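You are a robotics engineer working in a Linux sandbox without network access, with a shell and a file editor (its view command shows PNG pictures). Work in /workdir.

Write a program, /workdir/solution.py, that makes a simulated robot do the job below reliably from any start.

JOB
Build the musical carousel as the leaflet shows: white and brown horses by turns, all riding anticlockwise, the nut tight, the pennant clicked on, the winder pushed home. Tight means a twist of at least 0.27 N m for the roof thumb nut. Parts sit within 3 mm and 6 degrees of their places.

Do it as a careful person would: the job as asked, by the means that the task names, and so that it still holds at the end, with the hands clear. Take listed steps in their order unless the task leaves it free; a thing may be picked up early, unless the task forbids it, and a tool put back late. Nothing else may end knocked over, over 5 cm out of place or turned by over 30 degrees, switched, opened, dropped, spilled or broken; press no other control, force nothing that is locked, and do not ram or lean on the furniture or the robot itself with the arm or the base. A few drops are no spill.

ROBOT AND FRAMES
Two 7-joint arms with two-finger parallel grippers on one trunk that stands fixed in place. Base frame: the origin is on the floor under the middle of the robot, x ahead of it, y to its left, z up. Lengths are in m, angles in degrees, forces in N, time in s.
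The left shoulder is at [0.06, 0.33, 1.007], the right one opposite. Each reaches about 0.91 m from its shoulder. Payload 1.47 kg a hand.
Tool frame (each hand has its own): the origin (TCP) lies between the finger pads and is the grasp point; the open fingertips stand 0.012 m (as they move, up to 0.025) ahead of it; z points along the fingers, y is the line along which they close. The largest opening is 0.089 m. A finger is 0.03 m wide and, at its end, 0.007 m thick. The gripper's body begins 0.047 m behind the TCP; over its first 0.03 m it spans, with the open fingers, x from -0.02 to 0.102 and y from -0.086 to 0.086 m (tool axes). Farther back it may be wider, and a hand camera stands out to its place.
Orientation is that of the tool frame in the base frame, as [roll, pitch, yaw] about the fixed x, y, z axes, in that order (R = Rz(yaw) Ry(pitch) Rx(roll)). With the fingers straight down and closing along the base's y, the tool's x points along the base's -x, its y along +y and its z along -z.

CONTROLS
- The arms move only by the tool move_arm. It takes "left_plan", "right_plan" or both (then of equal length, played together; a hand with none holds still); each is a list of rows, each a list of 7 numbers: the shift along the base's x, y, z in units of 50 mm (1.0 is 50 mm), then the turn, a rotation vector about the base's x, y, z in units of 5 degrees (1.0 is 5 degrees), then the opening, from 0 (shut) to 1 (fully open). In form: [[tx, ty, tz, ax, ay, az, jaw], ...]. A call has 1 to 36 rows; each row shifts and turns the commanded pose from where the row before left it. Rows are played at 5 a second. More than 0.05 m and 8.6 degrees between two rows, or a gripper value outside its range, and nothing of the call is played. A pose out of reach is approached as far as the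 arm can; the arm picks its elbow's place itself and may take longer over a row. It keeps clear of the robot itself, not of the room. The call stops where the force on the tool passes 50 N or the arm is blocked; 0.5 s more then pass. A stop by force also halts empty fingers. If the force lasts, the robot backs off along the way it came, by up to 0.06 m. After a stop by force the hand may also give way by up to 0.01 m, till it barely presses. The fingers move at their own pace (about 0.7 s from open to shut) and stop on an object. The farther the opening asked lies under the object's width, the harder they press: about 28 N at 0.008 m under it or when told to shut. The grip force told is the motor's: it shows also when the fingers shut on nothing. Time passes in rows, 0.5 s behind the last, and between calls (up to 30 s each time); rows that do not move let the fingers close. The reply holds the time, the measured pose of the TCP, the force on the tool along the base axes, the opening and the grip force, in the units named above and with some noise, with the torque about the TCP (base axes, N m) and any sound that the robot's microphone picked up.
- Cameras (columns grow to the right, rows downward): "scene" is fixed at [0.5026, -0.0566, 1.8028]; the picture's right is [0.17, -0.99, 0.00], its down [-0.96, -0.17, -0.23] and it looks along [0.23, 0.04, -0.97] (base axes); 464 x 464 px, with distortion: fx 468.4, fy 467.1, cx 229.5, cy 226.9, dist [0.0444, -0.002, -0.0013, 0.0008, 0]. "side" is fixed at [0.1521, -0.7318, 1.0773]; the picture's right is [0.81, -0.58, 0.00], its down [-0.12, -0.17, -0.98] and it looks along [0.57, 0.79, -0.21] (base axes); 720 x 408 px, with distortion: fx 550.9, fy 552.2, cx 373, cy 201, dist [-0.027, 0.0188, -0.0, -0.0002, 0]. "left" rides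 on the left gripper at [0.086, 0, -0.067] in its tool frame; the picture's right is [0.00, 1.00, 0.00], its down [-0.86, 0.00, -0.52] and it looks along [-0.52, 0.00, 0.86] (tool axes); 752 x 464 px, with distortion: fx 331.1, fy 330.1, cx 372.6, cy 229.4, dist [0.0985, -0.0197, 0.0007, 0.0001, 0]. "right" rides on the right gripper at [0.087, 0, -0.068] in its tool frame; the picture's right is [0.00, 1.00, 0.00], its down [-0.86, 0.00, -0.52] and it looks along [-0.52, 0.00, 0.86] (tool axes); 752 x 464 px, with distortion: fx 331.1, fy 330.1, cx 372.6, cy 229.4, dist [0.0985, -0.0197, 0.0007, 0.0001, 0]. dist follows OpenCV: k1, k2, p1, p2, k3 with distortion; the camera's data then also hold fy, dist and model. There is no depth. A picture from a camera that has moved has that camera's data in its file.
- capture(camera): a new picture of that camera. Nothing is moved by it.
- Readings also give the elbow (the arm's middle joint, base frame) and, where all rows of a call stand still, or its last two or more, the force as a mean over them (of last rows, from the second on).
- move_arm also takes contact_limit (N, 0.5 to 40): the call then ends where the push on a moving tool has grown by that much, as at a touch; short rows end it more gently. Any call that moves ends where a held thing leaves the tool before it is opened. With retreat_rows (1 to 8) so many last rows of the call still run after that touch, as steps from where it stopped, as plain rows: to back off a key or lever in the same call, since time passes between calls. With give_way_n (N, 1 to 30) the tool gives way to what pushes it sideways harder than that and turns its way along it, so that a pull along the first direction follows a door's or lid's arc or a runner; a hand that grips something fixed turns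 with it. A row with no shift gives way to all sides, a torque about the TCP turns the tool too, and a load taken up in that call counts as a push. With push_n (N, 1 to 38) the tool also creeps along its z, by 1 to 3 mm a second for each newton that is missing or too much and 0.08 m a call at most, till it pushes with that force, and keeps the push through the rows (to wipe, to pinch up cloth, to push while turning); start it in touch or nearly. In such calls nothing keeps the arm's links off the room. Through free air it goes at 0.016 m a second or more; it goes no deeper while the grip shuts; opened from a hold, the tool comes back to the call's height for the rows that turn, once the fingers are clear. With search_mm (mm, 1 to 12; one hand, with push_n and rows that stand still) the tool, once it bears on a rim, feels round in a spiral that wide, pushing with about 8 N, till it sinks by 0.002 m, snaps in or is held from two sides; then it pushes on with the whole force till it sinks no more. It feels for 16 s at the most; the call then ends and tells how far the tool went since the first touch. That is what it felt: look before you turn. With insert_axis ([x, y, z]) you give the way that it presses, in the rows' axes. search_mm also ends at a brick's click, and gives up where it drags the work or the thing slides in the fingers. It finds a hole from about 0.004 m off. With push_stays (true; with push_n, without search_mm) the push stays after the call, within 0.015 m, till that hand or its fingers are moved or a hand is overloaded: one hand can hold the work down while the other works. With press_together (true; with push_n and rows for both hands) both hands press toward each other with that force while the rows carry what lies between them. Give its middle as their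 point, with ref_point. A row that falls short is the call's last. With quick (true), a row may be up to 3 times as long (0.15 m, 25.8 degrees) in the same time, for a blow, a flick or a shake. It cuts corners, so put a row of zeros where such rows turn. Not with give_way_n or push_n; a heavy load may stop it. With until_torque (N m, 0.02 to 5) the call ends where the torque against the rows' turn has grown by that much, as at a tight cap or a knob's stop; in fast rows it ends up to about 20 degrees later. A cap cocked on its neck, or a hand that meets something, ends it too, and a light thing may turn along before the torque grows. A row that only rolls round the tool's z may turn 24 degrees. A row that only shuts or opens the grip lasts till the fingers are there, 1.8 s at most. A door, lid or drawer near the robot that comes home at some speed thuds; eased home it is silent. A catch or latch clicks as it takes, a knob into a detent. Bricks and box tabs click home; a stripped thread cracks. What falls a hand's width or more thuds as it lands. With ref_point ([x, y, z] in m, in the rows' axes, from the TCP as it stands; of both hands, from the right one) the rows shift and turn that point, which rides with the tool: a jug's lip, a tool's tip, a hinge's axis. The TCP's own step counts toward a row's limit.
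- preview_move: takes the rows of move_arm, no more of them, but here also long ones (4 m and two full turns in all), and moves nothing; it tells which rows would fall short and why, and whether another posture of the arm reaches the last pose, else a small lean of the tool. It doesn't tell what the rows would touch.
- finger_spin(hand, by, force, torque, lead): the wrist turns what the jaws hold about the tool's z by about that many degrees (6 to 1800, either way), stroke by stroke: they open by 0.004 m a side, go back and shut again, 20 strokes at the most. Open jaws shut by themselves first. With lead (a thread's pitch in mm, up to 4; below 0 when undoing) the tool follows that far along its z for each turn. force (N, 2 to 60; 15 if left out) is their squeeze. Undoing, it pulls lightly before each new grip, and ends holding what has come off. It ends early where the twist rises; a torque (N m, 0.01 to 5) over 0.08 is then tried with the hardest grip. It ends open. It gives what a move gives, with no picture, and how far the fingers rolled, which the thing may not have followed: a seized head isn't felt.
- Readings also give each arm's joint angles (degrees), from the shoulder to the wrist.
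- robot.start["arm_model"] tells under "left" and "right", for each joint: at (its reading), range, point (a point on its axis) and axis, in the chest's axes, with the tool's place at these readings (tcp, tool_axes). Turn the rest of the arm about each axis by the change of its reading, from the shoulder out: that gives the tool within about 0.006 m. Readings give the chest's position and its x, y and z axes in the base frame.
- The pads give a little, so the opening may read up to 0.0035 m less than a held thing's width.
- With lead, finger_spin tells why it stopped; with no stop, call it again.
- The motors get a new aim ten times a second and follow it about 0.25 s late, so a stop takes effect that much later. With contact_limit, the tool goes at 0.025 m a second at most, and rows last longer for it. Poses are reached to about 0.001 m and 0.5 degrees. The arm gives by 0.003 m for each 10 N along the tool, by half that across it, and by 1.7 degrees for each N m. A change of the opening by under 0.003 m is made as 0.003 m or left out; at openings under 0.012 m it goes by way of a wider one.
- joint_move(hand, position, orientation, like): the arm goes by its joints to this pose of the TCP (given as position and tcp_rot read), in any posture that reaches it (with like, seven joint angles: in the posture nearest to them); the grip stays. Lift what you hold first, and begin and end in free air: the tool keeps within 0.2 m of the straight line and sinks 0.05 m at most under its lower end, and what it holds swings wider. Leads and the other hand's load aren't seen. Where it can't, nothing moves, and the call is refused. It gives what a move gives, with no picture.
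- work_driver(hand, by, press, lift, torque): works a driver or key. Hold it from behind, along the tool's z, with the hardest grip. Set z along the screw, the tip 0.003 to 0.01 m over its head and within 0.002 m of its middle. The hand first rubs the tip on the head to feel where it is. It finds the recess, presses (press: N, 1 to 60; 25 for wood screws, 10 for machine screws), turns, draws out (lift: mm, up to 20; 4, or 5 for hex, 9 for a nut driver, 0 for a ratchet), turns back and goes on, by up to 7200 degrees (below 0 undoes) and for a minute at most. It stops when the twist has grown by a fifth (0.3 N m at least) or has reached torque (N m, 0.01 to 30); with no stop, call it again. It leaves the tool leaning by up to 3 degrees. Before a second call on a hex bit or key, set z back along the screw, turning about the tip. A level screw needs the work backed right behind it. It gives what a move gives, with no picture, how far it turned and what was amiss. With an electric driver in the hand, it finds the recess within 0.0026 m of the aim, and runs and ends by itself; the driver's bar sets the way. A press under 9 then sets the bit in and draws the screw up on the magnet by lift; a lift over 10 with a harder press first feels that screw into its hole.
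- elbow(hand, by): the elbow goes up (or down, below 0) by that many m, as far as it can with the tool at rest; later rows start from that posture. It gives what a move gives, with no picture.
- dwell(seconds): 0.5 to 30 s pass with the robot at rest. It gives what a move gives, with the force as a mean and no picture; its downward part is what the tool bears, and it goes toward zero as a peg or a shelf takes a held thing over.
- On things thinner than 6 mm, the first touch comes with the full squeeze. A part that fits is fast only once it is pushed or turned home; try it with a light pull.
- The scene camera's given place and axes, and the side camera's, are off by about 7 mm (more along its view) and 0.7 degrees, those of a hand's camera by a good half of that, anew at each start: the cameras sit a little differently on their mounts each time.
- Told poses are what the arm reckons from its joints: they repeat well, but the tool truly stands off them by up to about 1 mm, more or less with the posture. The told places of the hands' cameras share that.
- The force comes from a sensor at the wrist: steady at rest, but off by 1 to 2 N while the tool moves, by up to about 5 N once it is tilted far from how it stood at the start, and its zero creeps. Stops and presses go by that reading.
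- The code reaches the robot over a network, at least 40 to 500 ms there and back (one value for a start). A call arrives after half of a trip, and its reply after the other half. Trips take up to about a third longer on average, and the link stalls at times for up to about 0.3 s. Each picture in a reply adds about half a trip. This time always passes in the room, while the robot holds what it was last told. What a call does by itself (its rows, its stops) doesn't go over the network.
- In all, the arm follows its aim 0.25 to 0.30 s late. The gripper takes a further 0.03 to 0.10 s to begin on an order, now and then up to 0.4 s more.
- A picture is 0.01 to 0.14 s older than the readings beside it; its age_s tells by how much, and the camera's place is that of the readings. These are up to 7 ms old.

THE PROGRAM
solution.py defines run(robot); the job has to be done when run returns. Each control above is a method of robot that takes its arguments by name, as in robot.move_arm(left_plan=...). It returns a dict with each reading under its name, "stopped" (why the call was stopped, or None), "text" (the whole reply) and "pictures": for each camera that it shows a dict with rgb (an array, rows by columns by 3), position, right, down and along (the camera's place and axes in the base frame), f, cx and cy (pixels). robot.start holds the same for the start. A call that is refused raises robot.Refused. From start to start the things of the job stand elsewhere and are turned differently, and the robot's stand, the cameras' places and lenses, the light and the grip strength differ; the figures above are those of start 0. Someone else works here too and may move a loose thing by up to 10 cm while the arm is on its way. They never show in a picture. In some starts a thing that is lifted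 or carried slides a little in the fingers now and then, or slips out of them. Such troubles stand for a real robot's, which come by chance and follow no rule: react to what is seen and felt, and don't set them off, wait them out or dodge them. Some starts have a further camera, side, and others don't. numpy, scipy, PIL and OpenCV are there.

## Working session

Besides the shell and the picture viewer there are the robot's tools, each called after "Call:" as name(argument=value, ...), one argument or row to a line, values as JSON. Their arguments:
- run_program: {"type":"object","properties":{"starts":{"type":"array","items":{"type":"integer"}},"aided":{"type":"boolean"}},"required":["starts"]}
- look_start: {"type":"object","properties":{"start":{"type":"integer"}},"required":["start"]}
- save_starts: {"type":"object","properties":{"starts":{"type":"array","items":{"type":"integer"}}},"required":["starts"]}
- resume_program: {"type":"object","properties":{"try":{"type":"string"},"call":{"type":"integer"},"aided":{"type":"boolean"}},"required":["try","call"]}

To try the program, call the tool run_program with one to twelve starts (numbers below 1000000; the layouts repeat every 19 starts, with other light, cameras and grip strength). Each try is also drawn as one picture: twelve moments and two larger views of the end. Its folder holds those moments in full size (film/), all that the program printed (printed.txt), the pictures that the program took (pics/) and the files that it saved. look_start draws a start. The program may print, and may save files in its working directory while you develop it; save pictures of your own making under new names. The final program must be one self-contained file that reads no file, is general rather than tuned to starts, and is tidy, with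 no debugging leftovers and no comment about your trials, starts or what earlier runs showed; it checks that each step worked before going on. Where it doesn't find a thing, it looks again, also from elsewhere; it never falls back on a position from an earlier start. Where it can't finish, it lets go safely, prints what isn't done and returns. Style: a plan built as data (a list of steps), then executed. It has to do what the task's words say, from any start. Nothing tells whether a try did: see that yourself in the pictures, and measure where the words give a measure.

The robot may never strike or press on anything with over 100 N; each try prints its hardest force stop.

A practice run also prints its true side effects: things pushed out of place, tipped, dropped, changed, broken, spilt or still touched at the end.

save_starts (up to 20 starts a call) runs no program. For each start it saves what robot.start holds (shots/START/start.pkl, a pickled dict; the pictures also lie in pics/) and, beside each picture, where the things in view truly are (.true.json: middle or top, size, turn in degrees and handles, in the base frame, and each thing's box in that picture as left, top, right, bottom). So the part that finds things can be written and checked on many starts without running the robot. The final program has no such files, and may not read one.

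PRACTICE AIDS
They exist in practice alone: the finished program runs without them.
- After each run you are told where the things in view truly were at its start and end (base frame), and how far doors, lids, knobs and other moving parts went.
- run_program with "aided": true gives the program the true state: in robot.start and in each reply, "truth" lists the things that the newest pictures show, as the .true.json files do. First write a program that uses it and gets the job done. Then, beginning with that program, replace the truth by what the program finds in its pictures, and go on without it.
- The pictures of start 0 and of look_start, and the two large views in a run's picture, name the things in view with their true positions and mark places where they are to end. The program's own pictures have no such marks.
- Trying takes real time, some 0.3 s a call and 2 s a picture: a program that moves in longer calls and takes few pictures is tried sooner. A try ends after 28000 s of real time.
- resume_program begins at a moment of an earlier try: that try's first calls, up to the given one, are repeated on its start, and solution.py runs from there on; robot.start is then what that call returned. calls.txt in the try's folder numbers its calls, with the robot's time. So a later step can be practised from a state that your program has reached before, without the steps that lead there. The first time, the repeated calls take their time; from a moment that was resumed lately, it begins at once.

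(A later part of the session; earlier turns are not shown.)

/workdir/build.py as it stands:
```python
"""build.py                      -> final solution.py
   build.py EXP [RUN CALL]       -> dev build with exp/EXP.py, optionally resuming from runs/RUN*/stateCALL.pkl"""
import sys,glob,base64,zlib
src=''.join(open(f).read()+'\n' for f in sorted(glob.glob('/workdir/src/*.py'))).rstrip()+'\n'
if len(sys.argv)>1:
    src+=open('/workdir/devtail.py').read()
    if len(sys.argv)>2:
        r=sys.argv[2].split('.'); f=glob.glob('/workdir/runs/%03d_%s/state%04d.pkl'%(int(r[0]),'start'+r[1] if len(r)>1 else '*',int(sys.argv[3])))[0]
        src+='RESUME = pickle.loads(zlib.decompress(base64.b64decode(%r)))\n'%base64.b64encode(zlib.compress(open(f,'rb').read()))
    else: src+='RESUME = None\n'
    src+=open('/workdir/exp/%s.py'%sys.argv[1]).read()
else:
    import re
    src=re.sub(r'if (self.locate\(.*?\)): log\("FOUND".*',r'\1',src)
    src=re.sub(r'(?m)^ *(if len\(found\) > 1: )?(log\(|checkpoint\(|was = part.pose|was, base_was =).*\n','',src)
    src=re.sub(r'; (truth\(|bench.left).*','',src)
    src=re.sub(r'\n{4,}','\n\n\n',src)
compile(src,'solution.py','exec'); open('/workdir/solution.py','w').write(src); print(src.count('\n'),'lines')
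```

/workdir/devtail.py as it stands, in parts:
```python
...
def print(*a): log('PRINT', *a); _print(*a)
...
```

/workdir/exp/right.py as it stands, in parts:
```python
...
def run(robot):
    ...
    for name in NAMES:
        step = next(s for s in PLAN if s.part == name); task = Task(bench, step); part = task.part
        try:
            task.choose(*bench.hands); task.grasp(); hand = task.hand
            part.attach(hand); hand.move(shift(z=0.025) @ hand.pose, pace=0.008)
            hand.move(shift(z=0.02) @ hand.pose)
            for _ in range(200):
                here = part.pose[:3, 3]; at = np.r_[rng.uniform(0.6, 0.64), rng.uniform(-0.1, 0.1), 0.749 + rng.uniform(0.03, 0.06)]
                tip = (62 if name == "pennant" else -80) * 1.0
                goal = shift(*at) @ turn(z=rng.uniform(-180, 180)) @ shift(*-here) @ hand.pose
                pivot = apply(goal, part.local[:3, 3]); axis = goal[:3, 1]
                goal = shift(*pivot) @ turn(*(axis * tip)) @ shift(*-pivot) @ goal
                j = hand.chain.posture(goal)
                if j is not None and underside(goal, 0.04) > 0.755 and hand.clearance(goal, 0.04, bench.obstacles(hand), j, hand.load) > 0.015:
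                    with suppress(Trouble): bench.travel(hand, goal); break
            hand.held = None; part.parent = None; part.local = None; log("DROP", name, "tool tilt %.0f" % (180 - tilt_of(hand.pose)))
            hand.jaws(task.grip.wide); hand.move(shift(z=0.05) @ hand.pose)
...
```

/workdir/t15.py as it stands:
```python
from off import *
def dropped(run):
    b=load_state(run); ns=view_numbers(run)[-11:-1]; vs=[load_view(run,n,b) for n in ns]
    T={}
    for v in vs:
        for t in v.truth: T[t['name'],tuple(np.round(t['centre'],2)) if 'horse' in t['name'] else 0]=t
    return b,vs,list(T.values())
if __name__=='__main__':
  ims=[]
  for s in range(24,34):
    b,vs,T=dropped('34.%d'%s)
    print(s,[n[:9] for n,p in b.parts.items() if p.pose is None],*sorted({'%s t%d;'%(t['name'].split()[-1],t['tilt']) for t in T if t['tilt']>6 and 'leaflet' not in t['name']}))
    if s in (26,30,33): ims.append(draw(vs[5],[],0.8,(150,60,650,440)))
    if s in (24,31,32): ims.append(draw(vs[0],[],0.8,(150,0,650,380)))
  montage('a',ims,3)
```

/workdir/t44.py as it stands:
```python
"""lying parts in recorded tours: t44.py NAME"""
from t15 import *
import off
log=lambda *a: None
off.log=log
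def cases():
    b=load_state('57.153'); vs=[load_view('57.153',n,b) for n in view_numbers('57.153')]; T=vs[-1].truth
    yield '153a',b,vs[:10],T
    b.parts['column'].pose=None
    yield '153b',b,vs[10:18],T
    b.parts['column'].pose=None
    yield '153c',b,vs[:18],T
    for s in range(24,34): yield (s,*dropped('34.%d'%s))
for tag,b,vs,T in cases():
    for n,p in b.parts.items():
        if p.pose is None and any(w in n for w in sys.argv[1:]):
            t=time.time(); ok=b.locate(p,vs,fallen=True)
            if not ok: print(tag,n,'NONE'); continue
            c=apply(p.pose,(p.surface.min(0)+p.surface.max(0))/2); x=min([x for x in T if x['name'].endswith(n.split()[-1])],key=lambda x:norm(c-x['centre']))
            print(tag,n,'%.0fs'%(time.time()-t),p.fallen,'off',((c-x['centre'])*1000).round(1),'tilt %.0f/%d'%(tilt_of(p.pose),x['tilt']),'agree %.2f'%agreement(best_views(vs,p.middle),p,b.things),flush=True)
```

```bash
cd /workdir && for s in 1 2 4 6; do echo == $s; sed -n '/^DROP/,$p' runs/060_start$s/log.txt | grep '^DROP\|^SKIP\|^RIGHTED\|^TROUBLE\|^GAVE\|^STEP set down\|^DOWN\|^LOCATE\|^TRUE.*tilt [1-9][0-9]\|Traceback' | cut -c1-125; done
```

```text
== 1
DROP pennant tool tilt 20
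LOCATE pennant 0.65/86
TRUE pennant [0.584, 0.047, 0.762] off [-0.17 0.16 -0.58] yaw -20.0 believed 64.6 tilt 90 [0.748, 0.776]
STEP set down the pennant left heading -170 tilt 30 [20.79 3.67 18.57 | 26.05 -147.72 yaw -170.00]
TRUE pennant [0.584, 0.047, 0.762] off [-0.14 0.38 -0.52] yaw -20.0 believed 64.5 tilt 90 [0.748, 0.776]
TRUE pennant [0.689, 0.213, 0.776] off [-0.92 0.81 -0.18] yaw -95.0 believed -89.3 tilt 26 [0.753, 0.799]
DOWN pennant [691.49 210.36 748.78 | 0.00 0.00 yaw -93.14] dru 81/212 cov 64/134 pla 85/280 roo 85/162 col 83/116 mov 58/202 
RIGHTED pennant after 1
DROP nut tool tilt 55
LOCATE nut 0.73/134 0.73/134 0.73/134 0.72/134 0.72/134 0.52/46 0.44/13
TRUE nut [0.61, 0.095, 0.758] off [0.43 -0.4 0.09] yaw 37.0 believed 107.2 tilt 134 [0.738, 0.779]
STEP set down the nut left heading -5 tilt 70 [-19.89 1.74 7.95 | 9.59 109.58 yaw -5.00]
TRUE nut [0.61, 0.095, 0.758] off [0.49 -0.42 0.12] yaw 37.0 believed 107.4 tilt 134 [0.738, 0.779]
TRUE nut [0.81, 0.127, 0.766] off [-0.29 -1.07 1.07] yaw 28.0 believed 119.9 tilt 89 [0.749, 0.782]
DOWN nut [815.03 114.27 759.99 | -80.17 -41.33 yaw 119.73] dru 84/468 cov 27/27 roo 87/152 col 80/116 fwhor 85/95 fbhor 86/10
TRUE nut [0.809, 0.124, 0.761] off [-0.51 -0.98 1.05] yaw 28.0 believed 119.7 tilt 90 [0.744, 0.778]
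STEP set down the nut left heading 0 tilt 40 [-17.61 0.00 19.20 | 0.00 140.00 yaw 0.00]
TRUE nut [0.809, 0.124, 0.761] off [-0.4 -0.84 1.01] yaw 28.0 believed 119.6 tilt 90 [0.744, 0.778]
TRUE nut [0.578, 0.094, 0.77] off [0.19 -0.26 -0.52] yaw -10.0 believed 120.2 tilt 25 [0.752, 0.788]
DOWN nut [579.48 88.68 748.81 | 0.00 0.00 yaw 119.58] dru 81/447 cov 85/128 pla 76/421 roo 80/31 mov 62/237 win 76/119 nut 86
RIGHTED nut after 2
DROP pennant tool tilt 27
LOCATE pennant 0.72/89 0.72/89 0.72/89 0.72/89 0.72/89 0.72/89 0.72/89
TRUE pennant [0.622, 0.134, 0.754] off [-0.25 0.4 -0.36] yaw 0.0 believed 10.6 tilt 90 [0.745, 0.763]
STEP set down the pennant left heading 80 tilt 30 [-3.67 -20.79 18.57 | -147.72 26.05 yaw 80.00]
TRUE pennant [0.622, 0.134, 0.754] off [-0.29 0.27 -0.3 ] yaw 0.0 believed 10.5 tilt 90 [0.745, 0.763]
TRUE pennant [0.606, 0.038, 0.773] off [-0.28 2. -0.46] yaw 3.0 believed -2.6 tilt 25 [0.752, 0.794]
DOWN pennant [598.78 29.29 748.77 | 0.00 0.00 yaw 17.23] dru 79/673 pla 79/108 roo 86/161 col 80/116 mov 57/58 fwhor 81/100 f
RIGHTED pennant after 1
== 2
DROP pennant tool tilt 20
LOCATE pennant 0.59/89 0.59/89 0.59/88 0.59/90 0.58/88 0.58/89 0.58/89
TRUE pennant [0.611, 0.106, 0.754] off [0.44 -0.14 -0.28] yaw 71.0 believed 81.9 tilt 90 [0.745, 0.763]
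STEP set down the pennant right heading 80 tilt 30 [-3.67 -20.79 18.57 | -147.72 26.05 yaw 80.00]
TRUE pennant [0.611, 0.106, 0.754] off [0.5 -0.3 -0.24] yaw 71.0 believed 81.9 tilt 90 [0.745, 0.763]
TRUE pennant [0.6, 0.051, 0.774] off [0.53 -0.17 0.6 ] yaw -90.0 believed -90.2 tilt 25 [0.753, 0.795]
DOWN pennant [589.96 56.30 748.22 | 0.00 0.00 yaw -74.47] dru 81/592 cov 66/113 pla 85/66 roo 71/141 col 78/67 mov 56/365 fwh
RIGHTED pennant after 1
DROP nut tool tilt 55
LOCATE nut 0.58/133 0.57/133 0.57/132 0.57/133 0.42/46
TRUE nut [0.582, -0.008, 0.758] off [0.15 -1.18 0.71] yaw 113.0 believed -164.9 tilt 134 [0.738, 0.779]
STEP set down the nut right heading -15 tilt 80 [-19.32 5.18 4.45 | 25.88 96.59 yaw -15.00]
TRUE nut [0.582, -0.008, 0.758] off [0.18 -1.06 0.72] yaw 113.0 believed -165.7 tilt 134 [0.738, 0.779]
TRUE nut [0.702, -0.121, 0.768] off [-0.76 -0.32 -0.42] yaw 13.0 believed 118.7 tilt 90 [0.752, 0.785]
DOWN nut [697.83 -130.89 761.41 | -84.52 -17.86 yaw 118.45] dru 77/541 cov 72/101 pla 56/256 roo 66/139 mov 42/62 swhor 69/25
TRUE nut [0.695, -0.12, 0.761] off [-0.34 -0.88 -1.17] yaw 11.0 believed 118.4 tilt 90 [0.746, 0.776]
STEP set down the nut right heading -15 tilt 70 [-14.66 3.93 21.10 | 28.47 106.25 yaw -15.00]
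TRUE nut [0.695, -0.12, 0.761] off [-0.29 -0.97 -1.2 ] yaw 11.0 believed 118.3 tilt 90 [0.746, 0.776]
TRUE nut [0.576, 0.113, 0.77] off [-0.54 0.51 0.94] yaw -57.0 believed 118.4 tilt 27 [0.752, 0.787]
DOWN nut [578.23 106.84 747.92 | 0.00 0.00 yaw 118.31] dru 45/270 cov 73/145 pla 60/415 roo 74/47 mov 46/265 swhor 64/63 fbho
RIGHTED nut after 2
DROP pennant tool tilt 37
LOCATE pennant 0.61/89 0.61/89 0.60/89 0.59/89 0.47/90 0.47/90 0.45/90
TRUE pennant [0.608, 0.106, 0.762] off [0.02 -0.47 0.12] yaw 74.0 believed -4.2 tilt 90 [0.748, 0.776]
STEP set down the pennant right heading 170 tilt 30 [20.79 -3.67 18.57 | -26.05 -147.72 yaw 170.00]
TRUE pennant [0.608, 0.106, 0.762] off [-0.05 -0.62 0.12] yaw 74.0 believed -3.9 tilt 90 [0.748, 0.776]
TRUE pennant [0.638, -0.076, 0.777] off [0.33 -1.23 0.74] yaw 3.0 believed 1.9 tilt 24 [0.754, 0.8]
DOWN pennant [639.14 -75.60 748.17 | 0.00 0.00 yaw 6.54] dru 63/988 roo 62/147 col 81/147 mov 54/25 fwhor 78/29 swhor 71/190 
STEP set down the pennant right heading -150 tilt 0 [-4.33 -2.50 25.44 | 173.87 46.59 yaw 0.00]
DOWN pennant [602.93 -54.98 748.81 | 0.38 0.09 yaw -0.04] dru 51/444 roo 73/135 col 79/92 fwhor 77/123 swhor 51/208 fbhor 66/
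RIGHTED pennant after 2
== 4
DROP pennant tool tilt 20
LOCATE pennant 0.71/90 0.70/90 0.70/89 0.60/88 0.56/88 0.55/88 0.54/89
TRUE pennant [0.589, -0.007, 0.754] off [-0.42 -0.23 -0.11] yaw -95.0 believed -106.6 tilt 90 [0.745, 0.763]
STEP set down the pennant right heading -80 tilt 30 [-3.67 20.79 18.57 | 147.72 26.05 yaw -80.00]
TRUE pennant [0.589, -0.007, 0.754] off [-0.39 -0.33 -0.09] yaw -95.0 believed -106.3 tilt 90 [0.745, 0.763]
TRUE pennant [0.636, -0.118, 0.774] off [-0.47 -0.67 -0.17] yaw -87.0 believed -84.3 tilt 24 [0.753, 0.795]
DOWN pennant [643.76 -110.07 748.94 | 0.00 0.00 yaw -99.96] dru 72/993 roo 74/144 col 74/185 fwhor 80/91 swhor 44/263 fbhor 7
RIGHTED pennant after 1
DROP nut tool tilt 55
LOCATE nut 0.72/134 0.71/133 0.71/133 0.69/133 0.54/48 0.53/46 0.53/46
TRUE nut [0.588, 0.029, 0.758] off [-0.05 -0.84 0.3 ] yaw 132.0 believed 126.6 tilt 134 [0.741, 0.775]
STEP set down the nut right heading 180 tilt 90 [-19.43 0.00 1.00 | 0.00 90.00 yaw 180.00]
TRUE nut [0.588, 0.029, 0.758] off [-0.12 -0.75 0.03] yaw 132.0 believed 126.1 tilt 134 [0.741, 0.775]
TRUE nut [0.601, 0.067, 0.766] off [0.31 -0.92 -0.13] yaw -112.0 believed 119.3 tilt 90 [0.754, 0.778]
DOWN nut [606.42 58.05 760.97 | -76.66 -46.50 yaw 117.35] dru 80/656 pla 62/103 roo 86/54 col 59/28 mov 54/348 fwhor 81/92 sw
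TRUE nut [0.6, 0.067, 0.761] off [-0.17 -1.36 -0.04] yaw -147.0 believed 117.3 tilt 90 [0.747, 0.775]
STEP set down the nut left heading 5 tilt 40 [-17.54 -1.53 19.20 | -12.20 139.47 yaw 5.00]
TRUE nut [0.6, 0.067, 0.761] off [-0.06 -1.37 -0.01] yaw -147.0 believed 117.3 tilt 90 [0.747, 0.775]
TRUE nut [0.578, 0.077, 0.77] off [-0.15 -0.88 -0.06] yaw -71.0 believed 118.6 tilt 24 [0.753, 0.787]
DOWN nut [580.72 72.49 748.87 | 0.00 0.00 yaw 118.84] dru 83/430 cov 79/95 pla 74/446 roo 76/38 mov 62/218 swhor 77/49 fbhor 
RIGHTED nut after 2
DROP pennant tool tilt 37
LOCATE pennant 0.67/89 0.67/89 0.67/89 0.66/89 0.63/89 0.63/89 0.63/89
TRUE pennant [0.577, -0.019, 0.754] off [0.18 -0.68 0. ] yaw 137.0 believed 148.7 tilt 90 [0.745, 0.763]
STEP set down the pennant left heading 80 tilt 30 [-3.67 -20.79 18.57 | -147.72 26.05 yaw 80.00]
TRUE pennant [0.577, -0.019, 0.754] off [0.04 -0.5 -0.01] yaw 137.0 believed 149.0 tilt 90 [0.745, 0.763]
TRUE pennant [0.593, 0.021, 0.773] off [-0.91 0.11 -0.23] yaw 150.0 believed 151.5 tilt 25 [0.752, 0.794]
DOWN pennant [604.73 25.60 749.01 | 0.00 0.00 yaw 167.12] dru 78/796 cov 75/97 pla 68/87 roo 78/172 col 90/96 mov 54/261 swho
RIGHTED pennant after 1
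== 6
DROP pennant tool tilt 20
LOCATE pennant 0.75/90 0.75/90 0.75/90 0.75/90 0.75/90 0.75/90 0.74/90
TRUE pennant [0.591, 0.042, 0.754] off [0.11 0.36 -0.38] yaw -81.0 believed -90.9 tilt 90 [0.745, 0.763]
STEP set down the pennant left heading -80 tilt 30 [-3.67 20.79 18.57 | 147.72 26.05 yaw -80.00]
TRUE pennant [0.591, 0.042, 0.754] off [0.21 0.47 -0.3 ] yaw -81.0 believed -90.6 tilt 90 [0.745, 0.763]
TRUE pennant [0.662, 0.095, 0.773] off [-0.68 -0.01 -0.91] yaw -88.0 believed -81.0 tilt 24 [0.752, 0.794]
DOWN pennant [669.85 104.20 748.80 | 0.00 0.00 yaw -105.96] dru 80/802 cov 83/104 pla 87/456 mov 70/228 swhor 78/21 win 76/13
RIGHTED pennant after 1
DROP nut tool tilt 55
LOCATE nut 0.76/132 0.75/133 0.75/133 0.54/46 0.46/33 0.46/33 0.46/0
TRUE nut [0.591, 0.088, 0.758] off [0.78 0.11 -0. ] yaw 59.0 believed 116.3 tilt 134 [0.738, 0.779]
STEP set down the nut left heading 0 tilt 70 [-18.05 0.00 2.99 | 0.00 110.00 yaw 0.00]
TRUE nut [0.591, 0.088, 0.758] off [0.79 0.08 0.05] yaw 59.0 believed 116.3 tilt 134 [0.738, 0.779]
TRUE nut [0.814, 0.122, 0.765] off [0.63 -0.01 0.33] yaw 59.0 believed 150.0 tilt 90 [0.748, 0.782]
DOWN nut [823.59 116.59 760.65 | -45.63 -79.77 yaw 150.74] dru 86/492 cov 79/61 roo 88/197 col 76/118 fwhor 84/97 fbhor 88/97
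TRUE nut [0.814, 0.123, 0.761] off [0.86 0.43 0.75] yaw 59.0 believed 150.7 tilt 90 [0.744, 0.778]
STEP set down the nut left heading 0 tilt 70 [-18.43 0.00 18.03 | 0.00 110.00 yaw 0.00]
TRUE nut [0.814, 0.123, 0.761] off [0.89 0.49 0.76] yaw 59.0 believed 150.3 tilt 90 [0.744, 0.778]
TRUE nut [0.579, 0.089, 0.768] off [-0.2 -0.78 -0.58] yaw -73.0 believed 59.9 tilt 22 [0.751, 0.786]
DOWN nut [576.59 83.40 748.44 | 0.00 0.00 yaw 59.99] dru 86/451 cov 81/62 pla 91/150 roo 88/197 col 73/117 mov 77/140 fwhor 8
RIGHTED nut after 2
DROP pennant tool tilt 27
LOCATE pennant 0.70/90 0.70/90 0.69/90 0.59/90 0.59/91 0.58/90 0.55/87
TRUE pennant [0.588, 0.0, 0.754] off [0.01 -0.5 -0.16] yaw 166.0 believed 174.3 tilt 90 [0.745, 0.763]
STEP set down the pennant left heading 80 tilt 60 [-4.27 -24.19 6.33 | -118.18 20.84 yaw 80.00]
TRUE pennant [0.588, 0.0, 0.754] off [0.09 -0.45 -0.2 ] yaw 166.0 believed 173.8 tilt 90 [0.745, 0.763]
TRUE pennant [0.817, 0.124, 0.76] off [-0.12 -0.48 -0.87] yaw 24.0 believed 28.2 tilt 89 [0.75, 0.769]
DOWN pennant [817.82 104.69 755.61 | -82.52 -35.71 yaw 31.72] dru 81/607 cov 41/15 roo 89/171 col 74/116 fwhor 88/95 fbhor 87
TRUE pennant [0.816, 0.124, 0.754] off [-0.42 -0.63 -0.67] yaw 23.0 believed 31.7 tilt 90 [0.745, 0.763]
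STEP set down the pennant left heading 85 tilt 30 [-1.84 -21.03 18.57 | -149.43 13.07 yaw 85.00]
TRUE pennant [0.816, 0.124, 0.754] off [-0.4 -0.63 -0.65] yaw 23.0 believed 31.5 tilt 90 [0.745, 0.763]
TRUE pennant [0.605, 0.028, 0.773] off [0.63 0.09 0.47] yaw -57.0 believed -57.5 tilt 24 [0.752, 0.793]
DOWN pennant [595.38 27.81 748.68 | 0.00 0.00 yaw -34.97] dru 86/835 cov 80/121 pla 73/375 mov 65/283 swhor 70/364 fbhor 54/9
RIGHTED pennant after 2
```

```bash
cd /workdir && sed -i 's/^NAMES = .*/NAMES = ("movement", "winder", "movement")/; s/tip = (62 if name == "pennant" else -80) \* 1.0/tip = rng.uniform(35, 90)/' exp/right.py && python build.py right
```

```text
2418 lines
```

Call:
run_program(
  starts=[1,2,4,6],
  aided=true,
)

```text
start 1: the program ran to its end; ended at 756 s after 240 calls; force stops 0; side effects: none; picture: runs/061_start1/film.png
truly, at the start (base frame, m): carousel drum middle [0.707, 0.003, 0.854], turned -90.0 degrees; music movement middle [0.582, 0.17, 0.762], turned -90.0 degrees; drum cover middle [0.777, 0.284, 0.756], turned -90.0 degrees; carousel platform middle [0.617, 0.288, 0.758], turned -90.0 degrees; white carousel horse middle [0.578, -0.133, 0.797], turned -90.0 degrees; brown carousel horse middle [0.578, -0.223, 0.797], turned -90.0 degrees; white carousel horse middle [0.578, -0.313, 0.797], turned -90.0 degrees; brown carousel horse middle [0.643, -0.178, 0.797], turned -90.0 degrees; mirror column middle [0.641, -0.281, 0.792], turned -90.0 degrees; carousel roof middle [0.766, -0.271, 0.769], turned -90.0 degrees; carousel winder middle [0.657, 0.169, 0.764], turned -90.0 degrees; roof thumb nut middle [0.577, 0.095, 0.761], turned -90.0 degrees; carousel pennant middle [0.577, -0.042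, 0.768], turned -90.0 degrees
truly, at the end (base frame, m): carousel drum middle [0.707, 0.003, 0.854], turned -90.0 degrees; music movement middle [0.584, 0.169, 0.762], turned -90.0 degrees; drum cover middle [0.777, 0.284, 0.756], turned -90.0 degrees; carousel platform middle [0.617, 0.288, 0.758], turned -90.0 degrees; white carousel horse middle [0.578, -0.133, 0.797], turned -90.0 degrees; brown carousel horse middle [0.578, -0.223, 0.797], turned -90.0 degrees; white carousel horse middle [0.578, -0.313, 0.797], turned -90.0 degrees; brown carousel horse middle [0.643, -0.178, 0.797], turned -90.0 degrees; mirror column middle [0.641, -0.281, 0.792], turned -90.0 degrees; carousel roof middle [0.766, -0.271, 0.769], turned -90.0 degrees; carousel winder middle [0.657, 0.168, 0.764], turned -90.0 degrees; roof thumb nut middle [0.577, 0.095, 0.761], turned -90.0 degrees; carousel pennant middle [0.577, -0.042, 0.768], turned -90.0 degrees

start 2: the program ran to its end; ended at 600 s after 206 calls; force stops 0; side effects: none; picture: runs/061_start2/film.png
truly, at the start (base frame, m): carousel drum middle [0.704, 0.017, 0.854], turned -92.0 degrees; music movement middle [0.584, 0.188, 0.762], turned -92.0 degrees; drum cover middle [0.782, 0.297, 0.756], turned -92.0 degrees; carousel platform middle [0.622, 0.304, 0.758], turned -92.0 degrees; white carousel horse middle [0.571, -0.114, 0.797], turned -92.0 degrees; brown carousel horse middle [0.569, -0.204, 0.797], turned -92.0 degrees; white carousel horse middle [0.566, -0.294, 0.797], turned -92.0 degrees; brown carousel horse middle [0.635, -0.161, 0.797], turned -92.0 degrees; mirror column middle [0.63, -0.264, 0.792], turned -92.0 degrees; carousel roof middle [0.756, -0.258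, 0.769], turned -92.0 degrees; carousel winder middle [0.659, 0.185, 0.764], turned -92.0 degrees; roof thumb nut middle [0.577, 0.113, 0.761], turned -92.0 degrees; carousel pennant middle [0.572, -0.024, 0.768], turned -92.0 degrees
truly, at the end (base frame, m): carousel drum middle [0.704, 0.017, 0.854], turned -92.0 degrees; music movement middle [0.585, 0.188, 0.762], turned -92.0 degrees; drum cover middle [0.782, 0.297, 0.756], turned -92.0 degrees; carousel platform middle [0.622, 0.304, 0.758], turned -92.0 degrees; white carousel horse middle [0.571, -0.115, 0.797], turned -92.0 degrees; brown carousel horse middle [0.569, -0.205, 0.797], turned -92.0 degrees; white carousel horse middle [0.566, -0.295, 0.797], turned -92.0 degrees; brown carousel horse middle [0.635, -0.162, 0.797], turned -92.0 degrees; mirror column middle [0.63, -0.264, 0.792], turned -92.0 degrees; carousel roof middle [0.756, -0.258, 0.769], turned -92.0 degrees; carousel winder middle [0.658, 0.185, 0.764], turned -91.0 degrees; roof thumb nut middle [0.576, 0.114, 0.761], turned -93.0 degrees; carousel pennant middle [0.572, -0.024, 0.768], turned -92.0 degrees

start 4: the program ran to its end; ended at 573 s after 187 calls; force stops 0; side effects: none; picture: runs/061_start4/film.png
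truly, at the start (base frame, m): carousel drum middle [0.706, -0.018, 0.854], turned -91.0 degrees; music movement middle [0.585, 0.151, 0.762], turned -91.0 degrees; drum cover middle [0.782, 0.262, 0.756], turned -91.0 degrees; carousel platform middle [0.622, 0.269, 0.758], turned -91.0 degrees; white carousel horse middle [0.574, -0.151, 0.797], turned -91.0 degrees; brown carousel horse middle [0.572, -0.241, 0.797], turned -91.0 degrees; white carousel horse middle [0.57, -0.331, 0.797], turned -91.0 degrees; brown carousel horse middle [0.638, -0.197, 0.797], turned -91.0 degrees; mirror column middle [0.635, -0.3, 0.792], turned -91.0 degrees; carousel roof middle [0.76, -0.293, 0.769], turned -91.0 degrees; carousel winder middle [0.66, 0.149, 0.764], turned -91.0 degrees; roof thumb nut middle [0.578, 0.077, 0.761], turned -91.0 degrees; carousel pennant middle [0.575, -0.06, 0.768], turned -91.0 degrees; carousel project board middle [0.706, -0.016, 0.751], turned -91.0 degrees
truly, at the end (base frame, m): carousel drum middle [0.706, -0.018, 0.854], turned -91.0 degrees; music movement middle [0.586, 0.151, 0.762], turned -92.0 degrees; drum cover middle [0.782, 0.262, 0.756], turned -91.0 degrees; carousel platform middle [0.622, 0.269, 0.758], turned -91.0 degrees; white carousel horse middle [0.574, -0.151, 0.797], turned -91.0 degrees; brown carousel horse middle [0.573, -0.241, 0.797], turned -91.0 degrees; white carousel horse middle [0.571, -0.331, 0.797], turned -91.0 degrees; brown carousel horse middle [0.638, -0.197, 0.797], turned -91.0 degrees; mirror column middle [0.635, -0.3, 0.792], turned -91.0 degrees; carousel roof middle [0.76, -0.293, 0.769], turned -91.0 degrees; carousel winder middle [0.563, -0.003, 0.752], turned -52.0 degrees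; roof thumb nut middle [0.578, 0.077, 0.761], turned -91.0 degrees; carousel pennant middle [0.575, -0.06, 0.768], turned -91.0 degrees

start 6: the program ran to its end; ended at 658 s after 227 calls; force stops 0; side effects: none; picture: runs/061_start6/film.png
truly, at the start (base frame, m): carousel drum middle [0.71, -0.002, 0.854], turned -90.0 degrees; music movement middle [0.585, 0.165, 0.762], turned -90.0 degrees; drum cover middle [0.78, 0.28, 0.756], turned -90.0 degrees; carousel platform middle [0.62, 0.283, 0.758], turned -90.0 degrees; white carousel horse middle [0.581, -0.137, 0.797], turned -90.0 degrees; brown carousel horse middle [0.581, -0.227, 0.797], turned -90.0 degrees; white carousel horse middle [0.581, -0.317, 0.797], turned -90.0 degrees; brown carousel horse middle [0.646, -0.182, 0.797], turned -90.0 degrees; mirror column middle [0.645, -0.285, 0.792], turned -90.0 degrees; carousel roof middle [0.77, -0.275, 0.769], turned -90.0 degrees; carousel winder middle [0.66, 0.164, 0.764], turned -90.0 degrees; roof thumb nut middle [0.58, 0.09, 0.761], turned -90.0 degrees; carousel pennant middle [0.58, -0.047, 0.768], turned -90.0 degrees; carousel project board middle [0.71, 0.0, 0.751], turned -90.0 degrees
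truly, at the end (base frame, m): carousel drum middle [0.71, -0.002, 0.854], turned -90.0 degrees; music movement middle [0.587, 0.164, 0.762], turned -90.0 degrees; drum cover middle [0.78, 0.28, 0.756], turned -90.0 degrees; carousel platform middle [0.62, 0.283, 0.758], turned -90.0 degrees; white carousel horse middle [0.582, -0.138, 0.797], turned -90.0 degrees; brown carousel horse middle [0.582, -0.228, 0.797], turned -90.0 degrees; white carousel horse middle [0.582, -0.318, 0.797], turned -90.0 degrees; brown carousel horse middle [0.646, -0.183, 0.797], turned -90.0 degrees; mirror column middle [0.645, -0.285, 0.792], turned -90.0 degrees; carousel roof middle [0.77, -0.275, 0.769], turned -90.0 degrees; carousel winder middle [0.66, 0.165, 0.764], turned -90.0 degrees; roof thumb nut middle [0.58, 0.09, 0.761], turned -90.0 degrees; carousel pennant middle [0.58, -0.047, 0.768], turned -90.0 degrees
```

```bash
cd /workdir; for s in 1 2 4 6; do echo == $s; sed -n '/^DROP/,$p' runs/061_start$s/log.txt | grep '^DROP\|^SKIP\|^RIGHTED\|^TROUBLE\|^GAVE\|^STEP set down\|^LOCATE\|Traceback' | cut -c1-75; done
```

```text
== 1
DROP movement tool tilt 30
LOCATE movement 0.62/0 0.56/1 0.48/8 0.41/122 0.41/101 0.39/36
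STEP set down the movement right heading 0 tilt 10 [3.55 0.00 27.14 | -0.00
RIGHTED movement after 1
DROP winder tool tilt 14
LOCATE winder 0.73/0 0.72/0 0.65/5
TROUBLE the winder had to be pushed clear
LOCATE winder 0.76/0 0.76/0 0.75/0 0.75/0 0.46/8
STEP set down the winder left heading 180 tilt 50 [4.27 0.00 25.13 | 0.00 1
RIGHTED winder after 2
DROP movement tool tilt 57
LOCATE movement 0.58/0 0.54/0 0.53/1 0.35/15
STEP set down the movement right heading 0 tilt 10 [-8.61 0.00 27.25 | -0.0
RIGHTED movement after 1
== 2
DROP movement tool tilt 17
LOCATE movement 0.67/0 0.66/0 0.61/1 0.61/1 0.61/1 0.60/2
STEP set down the movement left heading -90 tilt 0 [0.00 0.00 25.09 | 127.2
RIGHTED movement after 1
DROP winder tool tilt 20
LOCATE winder 0.58/2 0.58/2 0.58/2 0.58/2 0.58/2 0.58/2 0.41/18
STEP set down the winder left heading 0 tilt 20 [-8.53 0.00 25.40 | -0.00 -
RIGHTED winder after 1
DROP movement tool tilt 12
LOCATE movement 0.65/0 0.59/1 0.59/1 0.49/4 0.40/114
STEP set down the movement left heading 180 tilt 0 [-9.00 0.00 27.45 | -180
RIGHTED movement after 1
== 4
DROP movement tool tilt 11
LOCATE movement 0.61/0 0.56/0 0.47/10
STEP set down the movement left heading 180 tilt 0 [-9.00 0.00 25.45 | -180
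RIGHTED movement after 1
DROP winder tool tilt 25
LOCATE winder 0.69/2 0.68/2 0.62/2
RIGHTED winder after 0
DROP movement tool tilt 16
LOCATE movement 0.71/0 0.71/0 0.66/1 0.66/1 0.66/1 0.66/1
STEP set down the movement left heading 180 tilt 0 [0.00 -0.00 25.45 | -180
RIGHTED movement after 1
== 6
DROP movement tool tilt 14
LOCATE movement 0.60/0 0.58/0
STEP set down the movement left heading -90 tilt 0 [0.00 0.00 26.59 | 127.2
RIGHTED movement after 1
DROP winder tool tilt 36
LOCATE winder 0.72/1 0.72/1 0.71/1 0.71/1 0.04/46
STEP set down the winder right heading 180 tilt 0 [2.00 0.00 22.77 | -180.0
STEP set down the winder right heading 0 tilt 30 [14.99 0.00 25.72 | -0.00 
RIGHTED winder after 2
DROP movement tool tilt 19
LOCATE movement 0.63/0 0.62/0 0.51/0 0.50/9 0.42/124
STEP set down the movement left heading 180 tilt 0 [-5.00 0.00 25.45 | -180
RIGHTED movement after 1
```

```bash
cd /workdir; (SRC=/workdir/old/src_055 timeout 400 python t44.py pennant winder > v/old44.txt 2>&1 &); timeout 400 python t44.py pennant winder > v/new44.txt 2>&1; sleep 15; paste -d'\n' v/old44.txt v/new44.txt | cut -c1-110
```

```text
24 winder 10s True off [ 0.2  0.8 -0. ] tilt 0/0 agree 0.67
24 winder 10s True off [ 0.2  0.8 -0. ] tilt 0/0 agree 0.67
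24 pennant 15s True off [-1.8 12.6  9.4] tilt 83/90 agree 0.43
24 pennant 15s True off [-1.8 12.6  9.4] tilt 83/90 agree 0.43
25 pennant 10s True off [-0.8  0.  -0.2] tilt 89/90 agree 0.65
25 pennant 10s True off [-0.8  0.  -0.2] tilt 89/90 agree 0.65
26 winder 10s True off [ 0.5  0.4 -0.2] tilt 0/180 agree 0.60
26 winder 9s True off [ 0.5  0.4 -0.2] tilt 0/180 agree 0.60
26 pennant 18s False off [ 0.4  0.2 -0.1] tilt 0/0 agree 0.70
26 pennant 18s False off [ 0.4  0.2 -0.1] tilt 0/0 agree 0.70
27 winder NONE
27 winder NONE
27 pennant 18s False off [ 0.4 -0.5 -0.7] tilt 0/0 agree 0.66
27 pennant 18s False off [ 0.4 -0.5 -0.7] tilt 0/0 agree 0.66
28 winder 10s True off [-1.1 -0.6 -0.6] tilt 1/0 agree 0.70
28 winder 10s True off [-1.1 -0.6 -0.6] tilt 1/0 agree 0.70
28 pennant 20s True off [-0.1  0.1 -0.2] tilt 89/89 agree 0.72
28 pennant 20s True off [-0.1  0.1 -0.2] tilt 89/89 agree 0.72
29 winder 10s False off [-0.3 -1.1  0.2] tilt 1/0 agree 0.62
29 winder 10s False off [-0.3 -1.1  0.2] tilt 1/0 agree 0.62
29 pennant 17s False off [ 0.5 -0.6  0.4] tilt 0/0 agree 0.80
29 pennant 17s False off [ 0.5 -0.6  0.4] tilt 0/0 agree 0.80
30 winder 10s True off [ 0.3  0.3 -1.1] tilt 1/180 agree 0.61
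30 winder 10s True off [ 0.3  0.3 -1.1] tilt 1/180 agree 0.61
30 pennant 19s False off [-0.3  0.1 -0.2] tilt 0/0 agree 0.76
30 pennant 19s False off [-0.3  0.1 -0.2] tilt 0/0 agree 0.76
31 winder 10s True off [ 0.4 -0.   0.3] tilt 35/32 agree 0.49
31 winder 10s True off [ 0.4 -0.   0.3] tilt 35/32 agree 0.49
31 pennant 17s False off [ 0.8  0.8 -0.3] tilt 0/0 agree 0.72
31 pennant 17s False off [ 0.8  0.8 -0.3] tilt 0/0 agree 0.72
32 winder 10s True off [-0.4  0.2 -0.5] tilt 2/0 agree 0.59
32 winder 11s True off [-0.4  0.2 -0.5] tilt 2/0 agree 0.59
32 pennant 19s False off [0.1 0.5 0.1] tilt 0/0 agree 0.79
32 pennant 19s False off [0.1 0.5 0.1] tilt 0/0 agree 0.79
33 winder 15s True off [  78.5 -207.6   17.1] tilt 49/0 agree 0.48
33 winder 15s True off [  78.5 -207.6   17.1] tilt 49/0 agree 0.48
```

```bash
cd /workdir && cat t15.py | head -20; python - <<'E'
from t15 import *
for s in (24,27,33):
    b,vs,T=dropped('34.%d'%s)
    print(s,[(x['name'].split()[-1],x['centre'],x['tilt']) for x in T if any(w in x['name'] for w in ('winder','pennant','drum','movement'))], [n for n,p in b.parts.items() if p.pose is None])
E
```

```text
from off import *
def dropped(run):
    b=load_state(run); ns=view_numbers(run)[-11:-1]; vs=[load_view(run,n,b) for n in ns]
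    T={}
    for v in vs:
        for t in v.truth: T[t['name'],tuple(np.round(t['centre'],2)) if 'horse' in t['name'] else 0]=t
    return b,vs,list(T.values())
if __name__=='__main__':
  ims=[]
  for s in range(24,34):
    b,vs,T=dropped('34.%d'%s)
    print(s,[n[:9] for n,p in b.parts.items() if p.pose is None],*sorted({'%s t%d;'%(t['name'].split()[-1],t['tilt']) for t in T if t['tilt']>6 and 'leaflet' not in t['name']}))
    if s in (26,30,33): ims.append(draw(vs[5],[],0.8,(150,60,650,440)))
    if s in (24,31,32): ims.append(draw(vs[0],[],0.8,(150,0,650,380)))
  montage('a',ims,3)
24 [('drum', [0.71, -0.002, 0.854], 0), ('movement', [0.589, 0.196, 0.762], 0), ('cover', [0.78, 0.28, 0.756], 0), ('winder', [0.62, 0.119, 0.752], 0), ('pennant', [0.584, 0.012, 0.762], 90)] ['second brown horse', 'winder', 'nut', 'pennant']
27 [('drum', [0.712, -0.008, 0.854], 0), ('movement', [0.587, 0.158, 0.762], 0), ('cover', [0.781, 0.274, 0.756], 0), ('winder', [0.599, 0.028, 0.752], 0), ('pennant', [0.586, -0.041, 0.768], 0)] ['column', 'second white horse', 'winder', 'nut', 'pennant']
33 [('drum', [0.71, 0.014, 0.854], 0), ('movement', [0.599, 0.108, 0.762], 0), ('cover', [0.785, 0.294, 0.756], 0), ('winder', [0.628, 0.16, 0.752], 0), ('pennant', [0.579, -0.029, 0.768], 0)] ['column', 'movement', 'second brown horse', 'winder', 'nut']
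```

```bash
cd /workdir && sed -e 's/for s in range(24,34)/for s in (24,27,33)/' -e "/yield '153/d" t44.py > t47.py && timeout 550 python t47.py movement column horse nut winder pennant | cut -c1-110
```

```text
24 second brown horse 80s False off [ 0.7  0.2 -0.1] tilt 6/6 agree 0.73
24 winder 11s True off [ 0.2  0.8 -0. ] tilt 0/0 agree 0.67
24 nut 5s False off [ 0.3 -0.   0.2] tilt 0/0 agree 0.77
24 pennant 17s True off [ 0.4 -0.6  0.2] tilt 89/90 agree 0.66
27 column 7s False off [ 0.5 -1.1 -0.4] tilt 0/0 agree 0.68
27 second white horse 28s True off [ 0.6 -0.2 -0. ] tilt 90/90 agree 0.59
27 winder 11s True off [ 0.6  1.1 -1.1] tilt 2/0 agree 0.63
27 nut 4s False off [ 0.3 -0.2 -0.6] tilt 0/0 agree 0.69
27 pennant 28s False off [ 0.5 -0.5 -0.5] tilt 0/0 agree 0.68
33 column 7s False off [ 0.1  0.8 -0.1] tilt 0/0 agree 0.65
33 movement 47s False off [ 0.2 -1.2 -1.1] tilt 0/0 agree 0.69
33 second brown horse 36s True off [-0.7 -0.1 -1.6] tilt 89/90 agree 0.53
33 winder 9s True off [-0.1 -0.8 -0.4] tilt 1/0 agree 0.61
33 nut 4s False off [ 0.3 -0.3 -0.1] tilt 0/0 agree 0.76
```

```bash
cd /workdir && python build.py && python lint.py; awk 'length>120' solution.py; grep -n "log(\|checkpoint\|near(\|truth\|fmt(" solution.py; cp solution.py old/final_062.py; rm -rf old/src_062; cp -r src old/src_062; diff old/final_055.py solution.py
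```

```text
2260 lines
unused edges {'eye'}
unused free {'off'}
unused seats {'part'}
once ['__str__']
441:        self.felt = np.log([100.0, 110.0, 100.0])
488:        red, green, blue = np.moveaxis(np.log(rgb + 4) - self.camera.felt, -1, 0)
807:            camera.felt = np.log(np.median(np.concatenate(shown), axis=0) + 4)
288a289,290
> LONG_PEG, SHORT_PEG = ([Lathe([(radius, 0, BROWN), (radius, top - 1, BROWN), (radius - 1, top, BROWN), (0, top)])]
>                        for radius, top in ((2.6, 12), (2.3, 7)))
352c354,355
<     `fallen`, it may lie tipped by up to `tips` degrees, and is taken by one of its `holds`.
---
>     `fallen`, it may lie tipped by up to `tips` degrees, and is taken by one of its `holds`; let go at
>     a lean of up to `rocks` degrees, it comes back upright.
355c358
<     def __init__(self, name, solids, holds=(), period=360, play=0.5, tips=45, stand=None, raised=0.0):
---
>     def __init__(self, name, solids, holds=(), period=360, play=0.5, tips=45, rocks=24, stand=None, raised=0.0):
357c360
<         self.holds, self.period, self.play, self.tips = holds, period, play, tips
---
>         self.holds, self.period, self.play, self.tips, self.rocks = holds, period, play, tips, rocks
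386c389
<         lean = 2 * bool(self.stand)
---
>         lean = 2 * (self.stand in (HOLDER, REST))
400c403,404
<              Part("column", COLUMN, [across(25.5, (0, 0, z)) for z in (65, 43, 20)], period=0, tips=113),
---
>              Part("column", COLUMN, [across(25.5, (0, 0, z)) for z in (65, 43, 20)], period=0, tips=113,
>                   rocks=8, stand=LONG_PEG),
407c411
<              Part("pennant", PENNANT, [across(12.8, (0, 0, 6))], tips=135)]
---
>              Part("pennant", PENNANT, [across(12.8, (0, 0, 6))], tips=135, stand=SHORT_PEG)]
684c688
<     Telling marks are those that show which way the body is turned.
---
>     Telling marks are those that show which way the body is turned.  A polished end looks silver only when it is up.
692c696
<         plain = ~np.isin(colour, (ANY, MIRROR, HOLE))
---
>         plain = ~np.isin(colour, (ANY, MIRROR, HOLE)) & ((colour != SILVER) | (tilt_of(lie) < 30))
730,731c734,735
<     def guesses(self, body, lie, grid, yaws, count=3):
<         """The best supported poses of the body, lying so at one of a grid of places."""
---
>     def guesses(self, body, lie, grid, yaws, count=3, veers=()):
>         """The best supported poses of the body, lying so at one of a grid of places; `veers` refine their yaws."""
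746c750
<             fine, yaw = self.scan(points, colours, around, yaws if count > 1 else turned[best] + np.arange(-5, 6, 5))
---
>             fine, yaw = self.scan(points, colours, around, np.add(turned[best], veers) if veers else yaws)
1336,1337c1340,1343
<         guesses = [guess for drop in {0, round(spot[2] - FELT_HEIGHT, 2)} for lie in part.lies()
<                    for guess in search.guesses(part, lie, around - drop * UP, np.arange(0, 360.0, 15), count=1)]
---
>         lies, yaws = list(part.lies()), np.arange(0, 360.0, 15)
>         guesses = [guess for drop in {0, round(spot[2] - FELT_HEIGHT, 2)} for lie in lies
>                    for guess in search.guesses(part, lie, around - drop * UP, yaws, min(4, 1 + 20 // len(lies)),
>                                                veers=(-5, 0, 5))]
1699,1700c1705,1706
<             yield self.to([(0, pose) for pose in free if self.handy(pose)])
<             leans = [lean for lean in (0, 8, 16, 24) if lean <= tilt / 2] + [90] * int(tilt > 140)
---
>             yield self.to([(0, pose) for pose in free if part.stand is REST and self.handy(pose)])
>             leans = [lean for lean in (0, 8, 16, 24) if lean <= min(tilt / 2, part.rocks)] + [90] * int(tilt > 140)
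1932c1938,1939
<         if hand.clearance(hand.bringing(self.goal), hand.width, self.bench.obstacles(hand, [self.watcher])) < -MM:
---
>         seated, points = hand.bringing(self.goal), self.bench.obstacles(hand, [self.watcher])
>         if hand.clearance(seated, hand.width, points, hand.chain.posture(seated)) < -MM:
```

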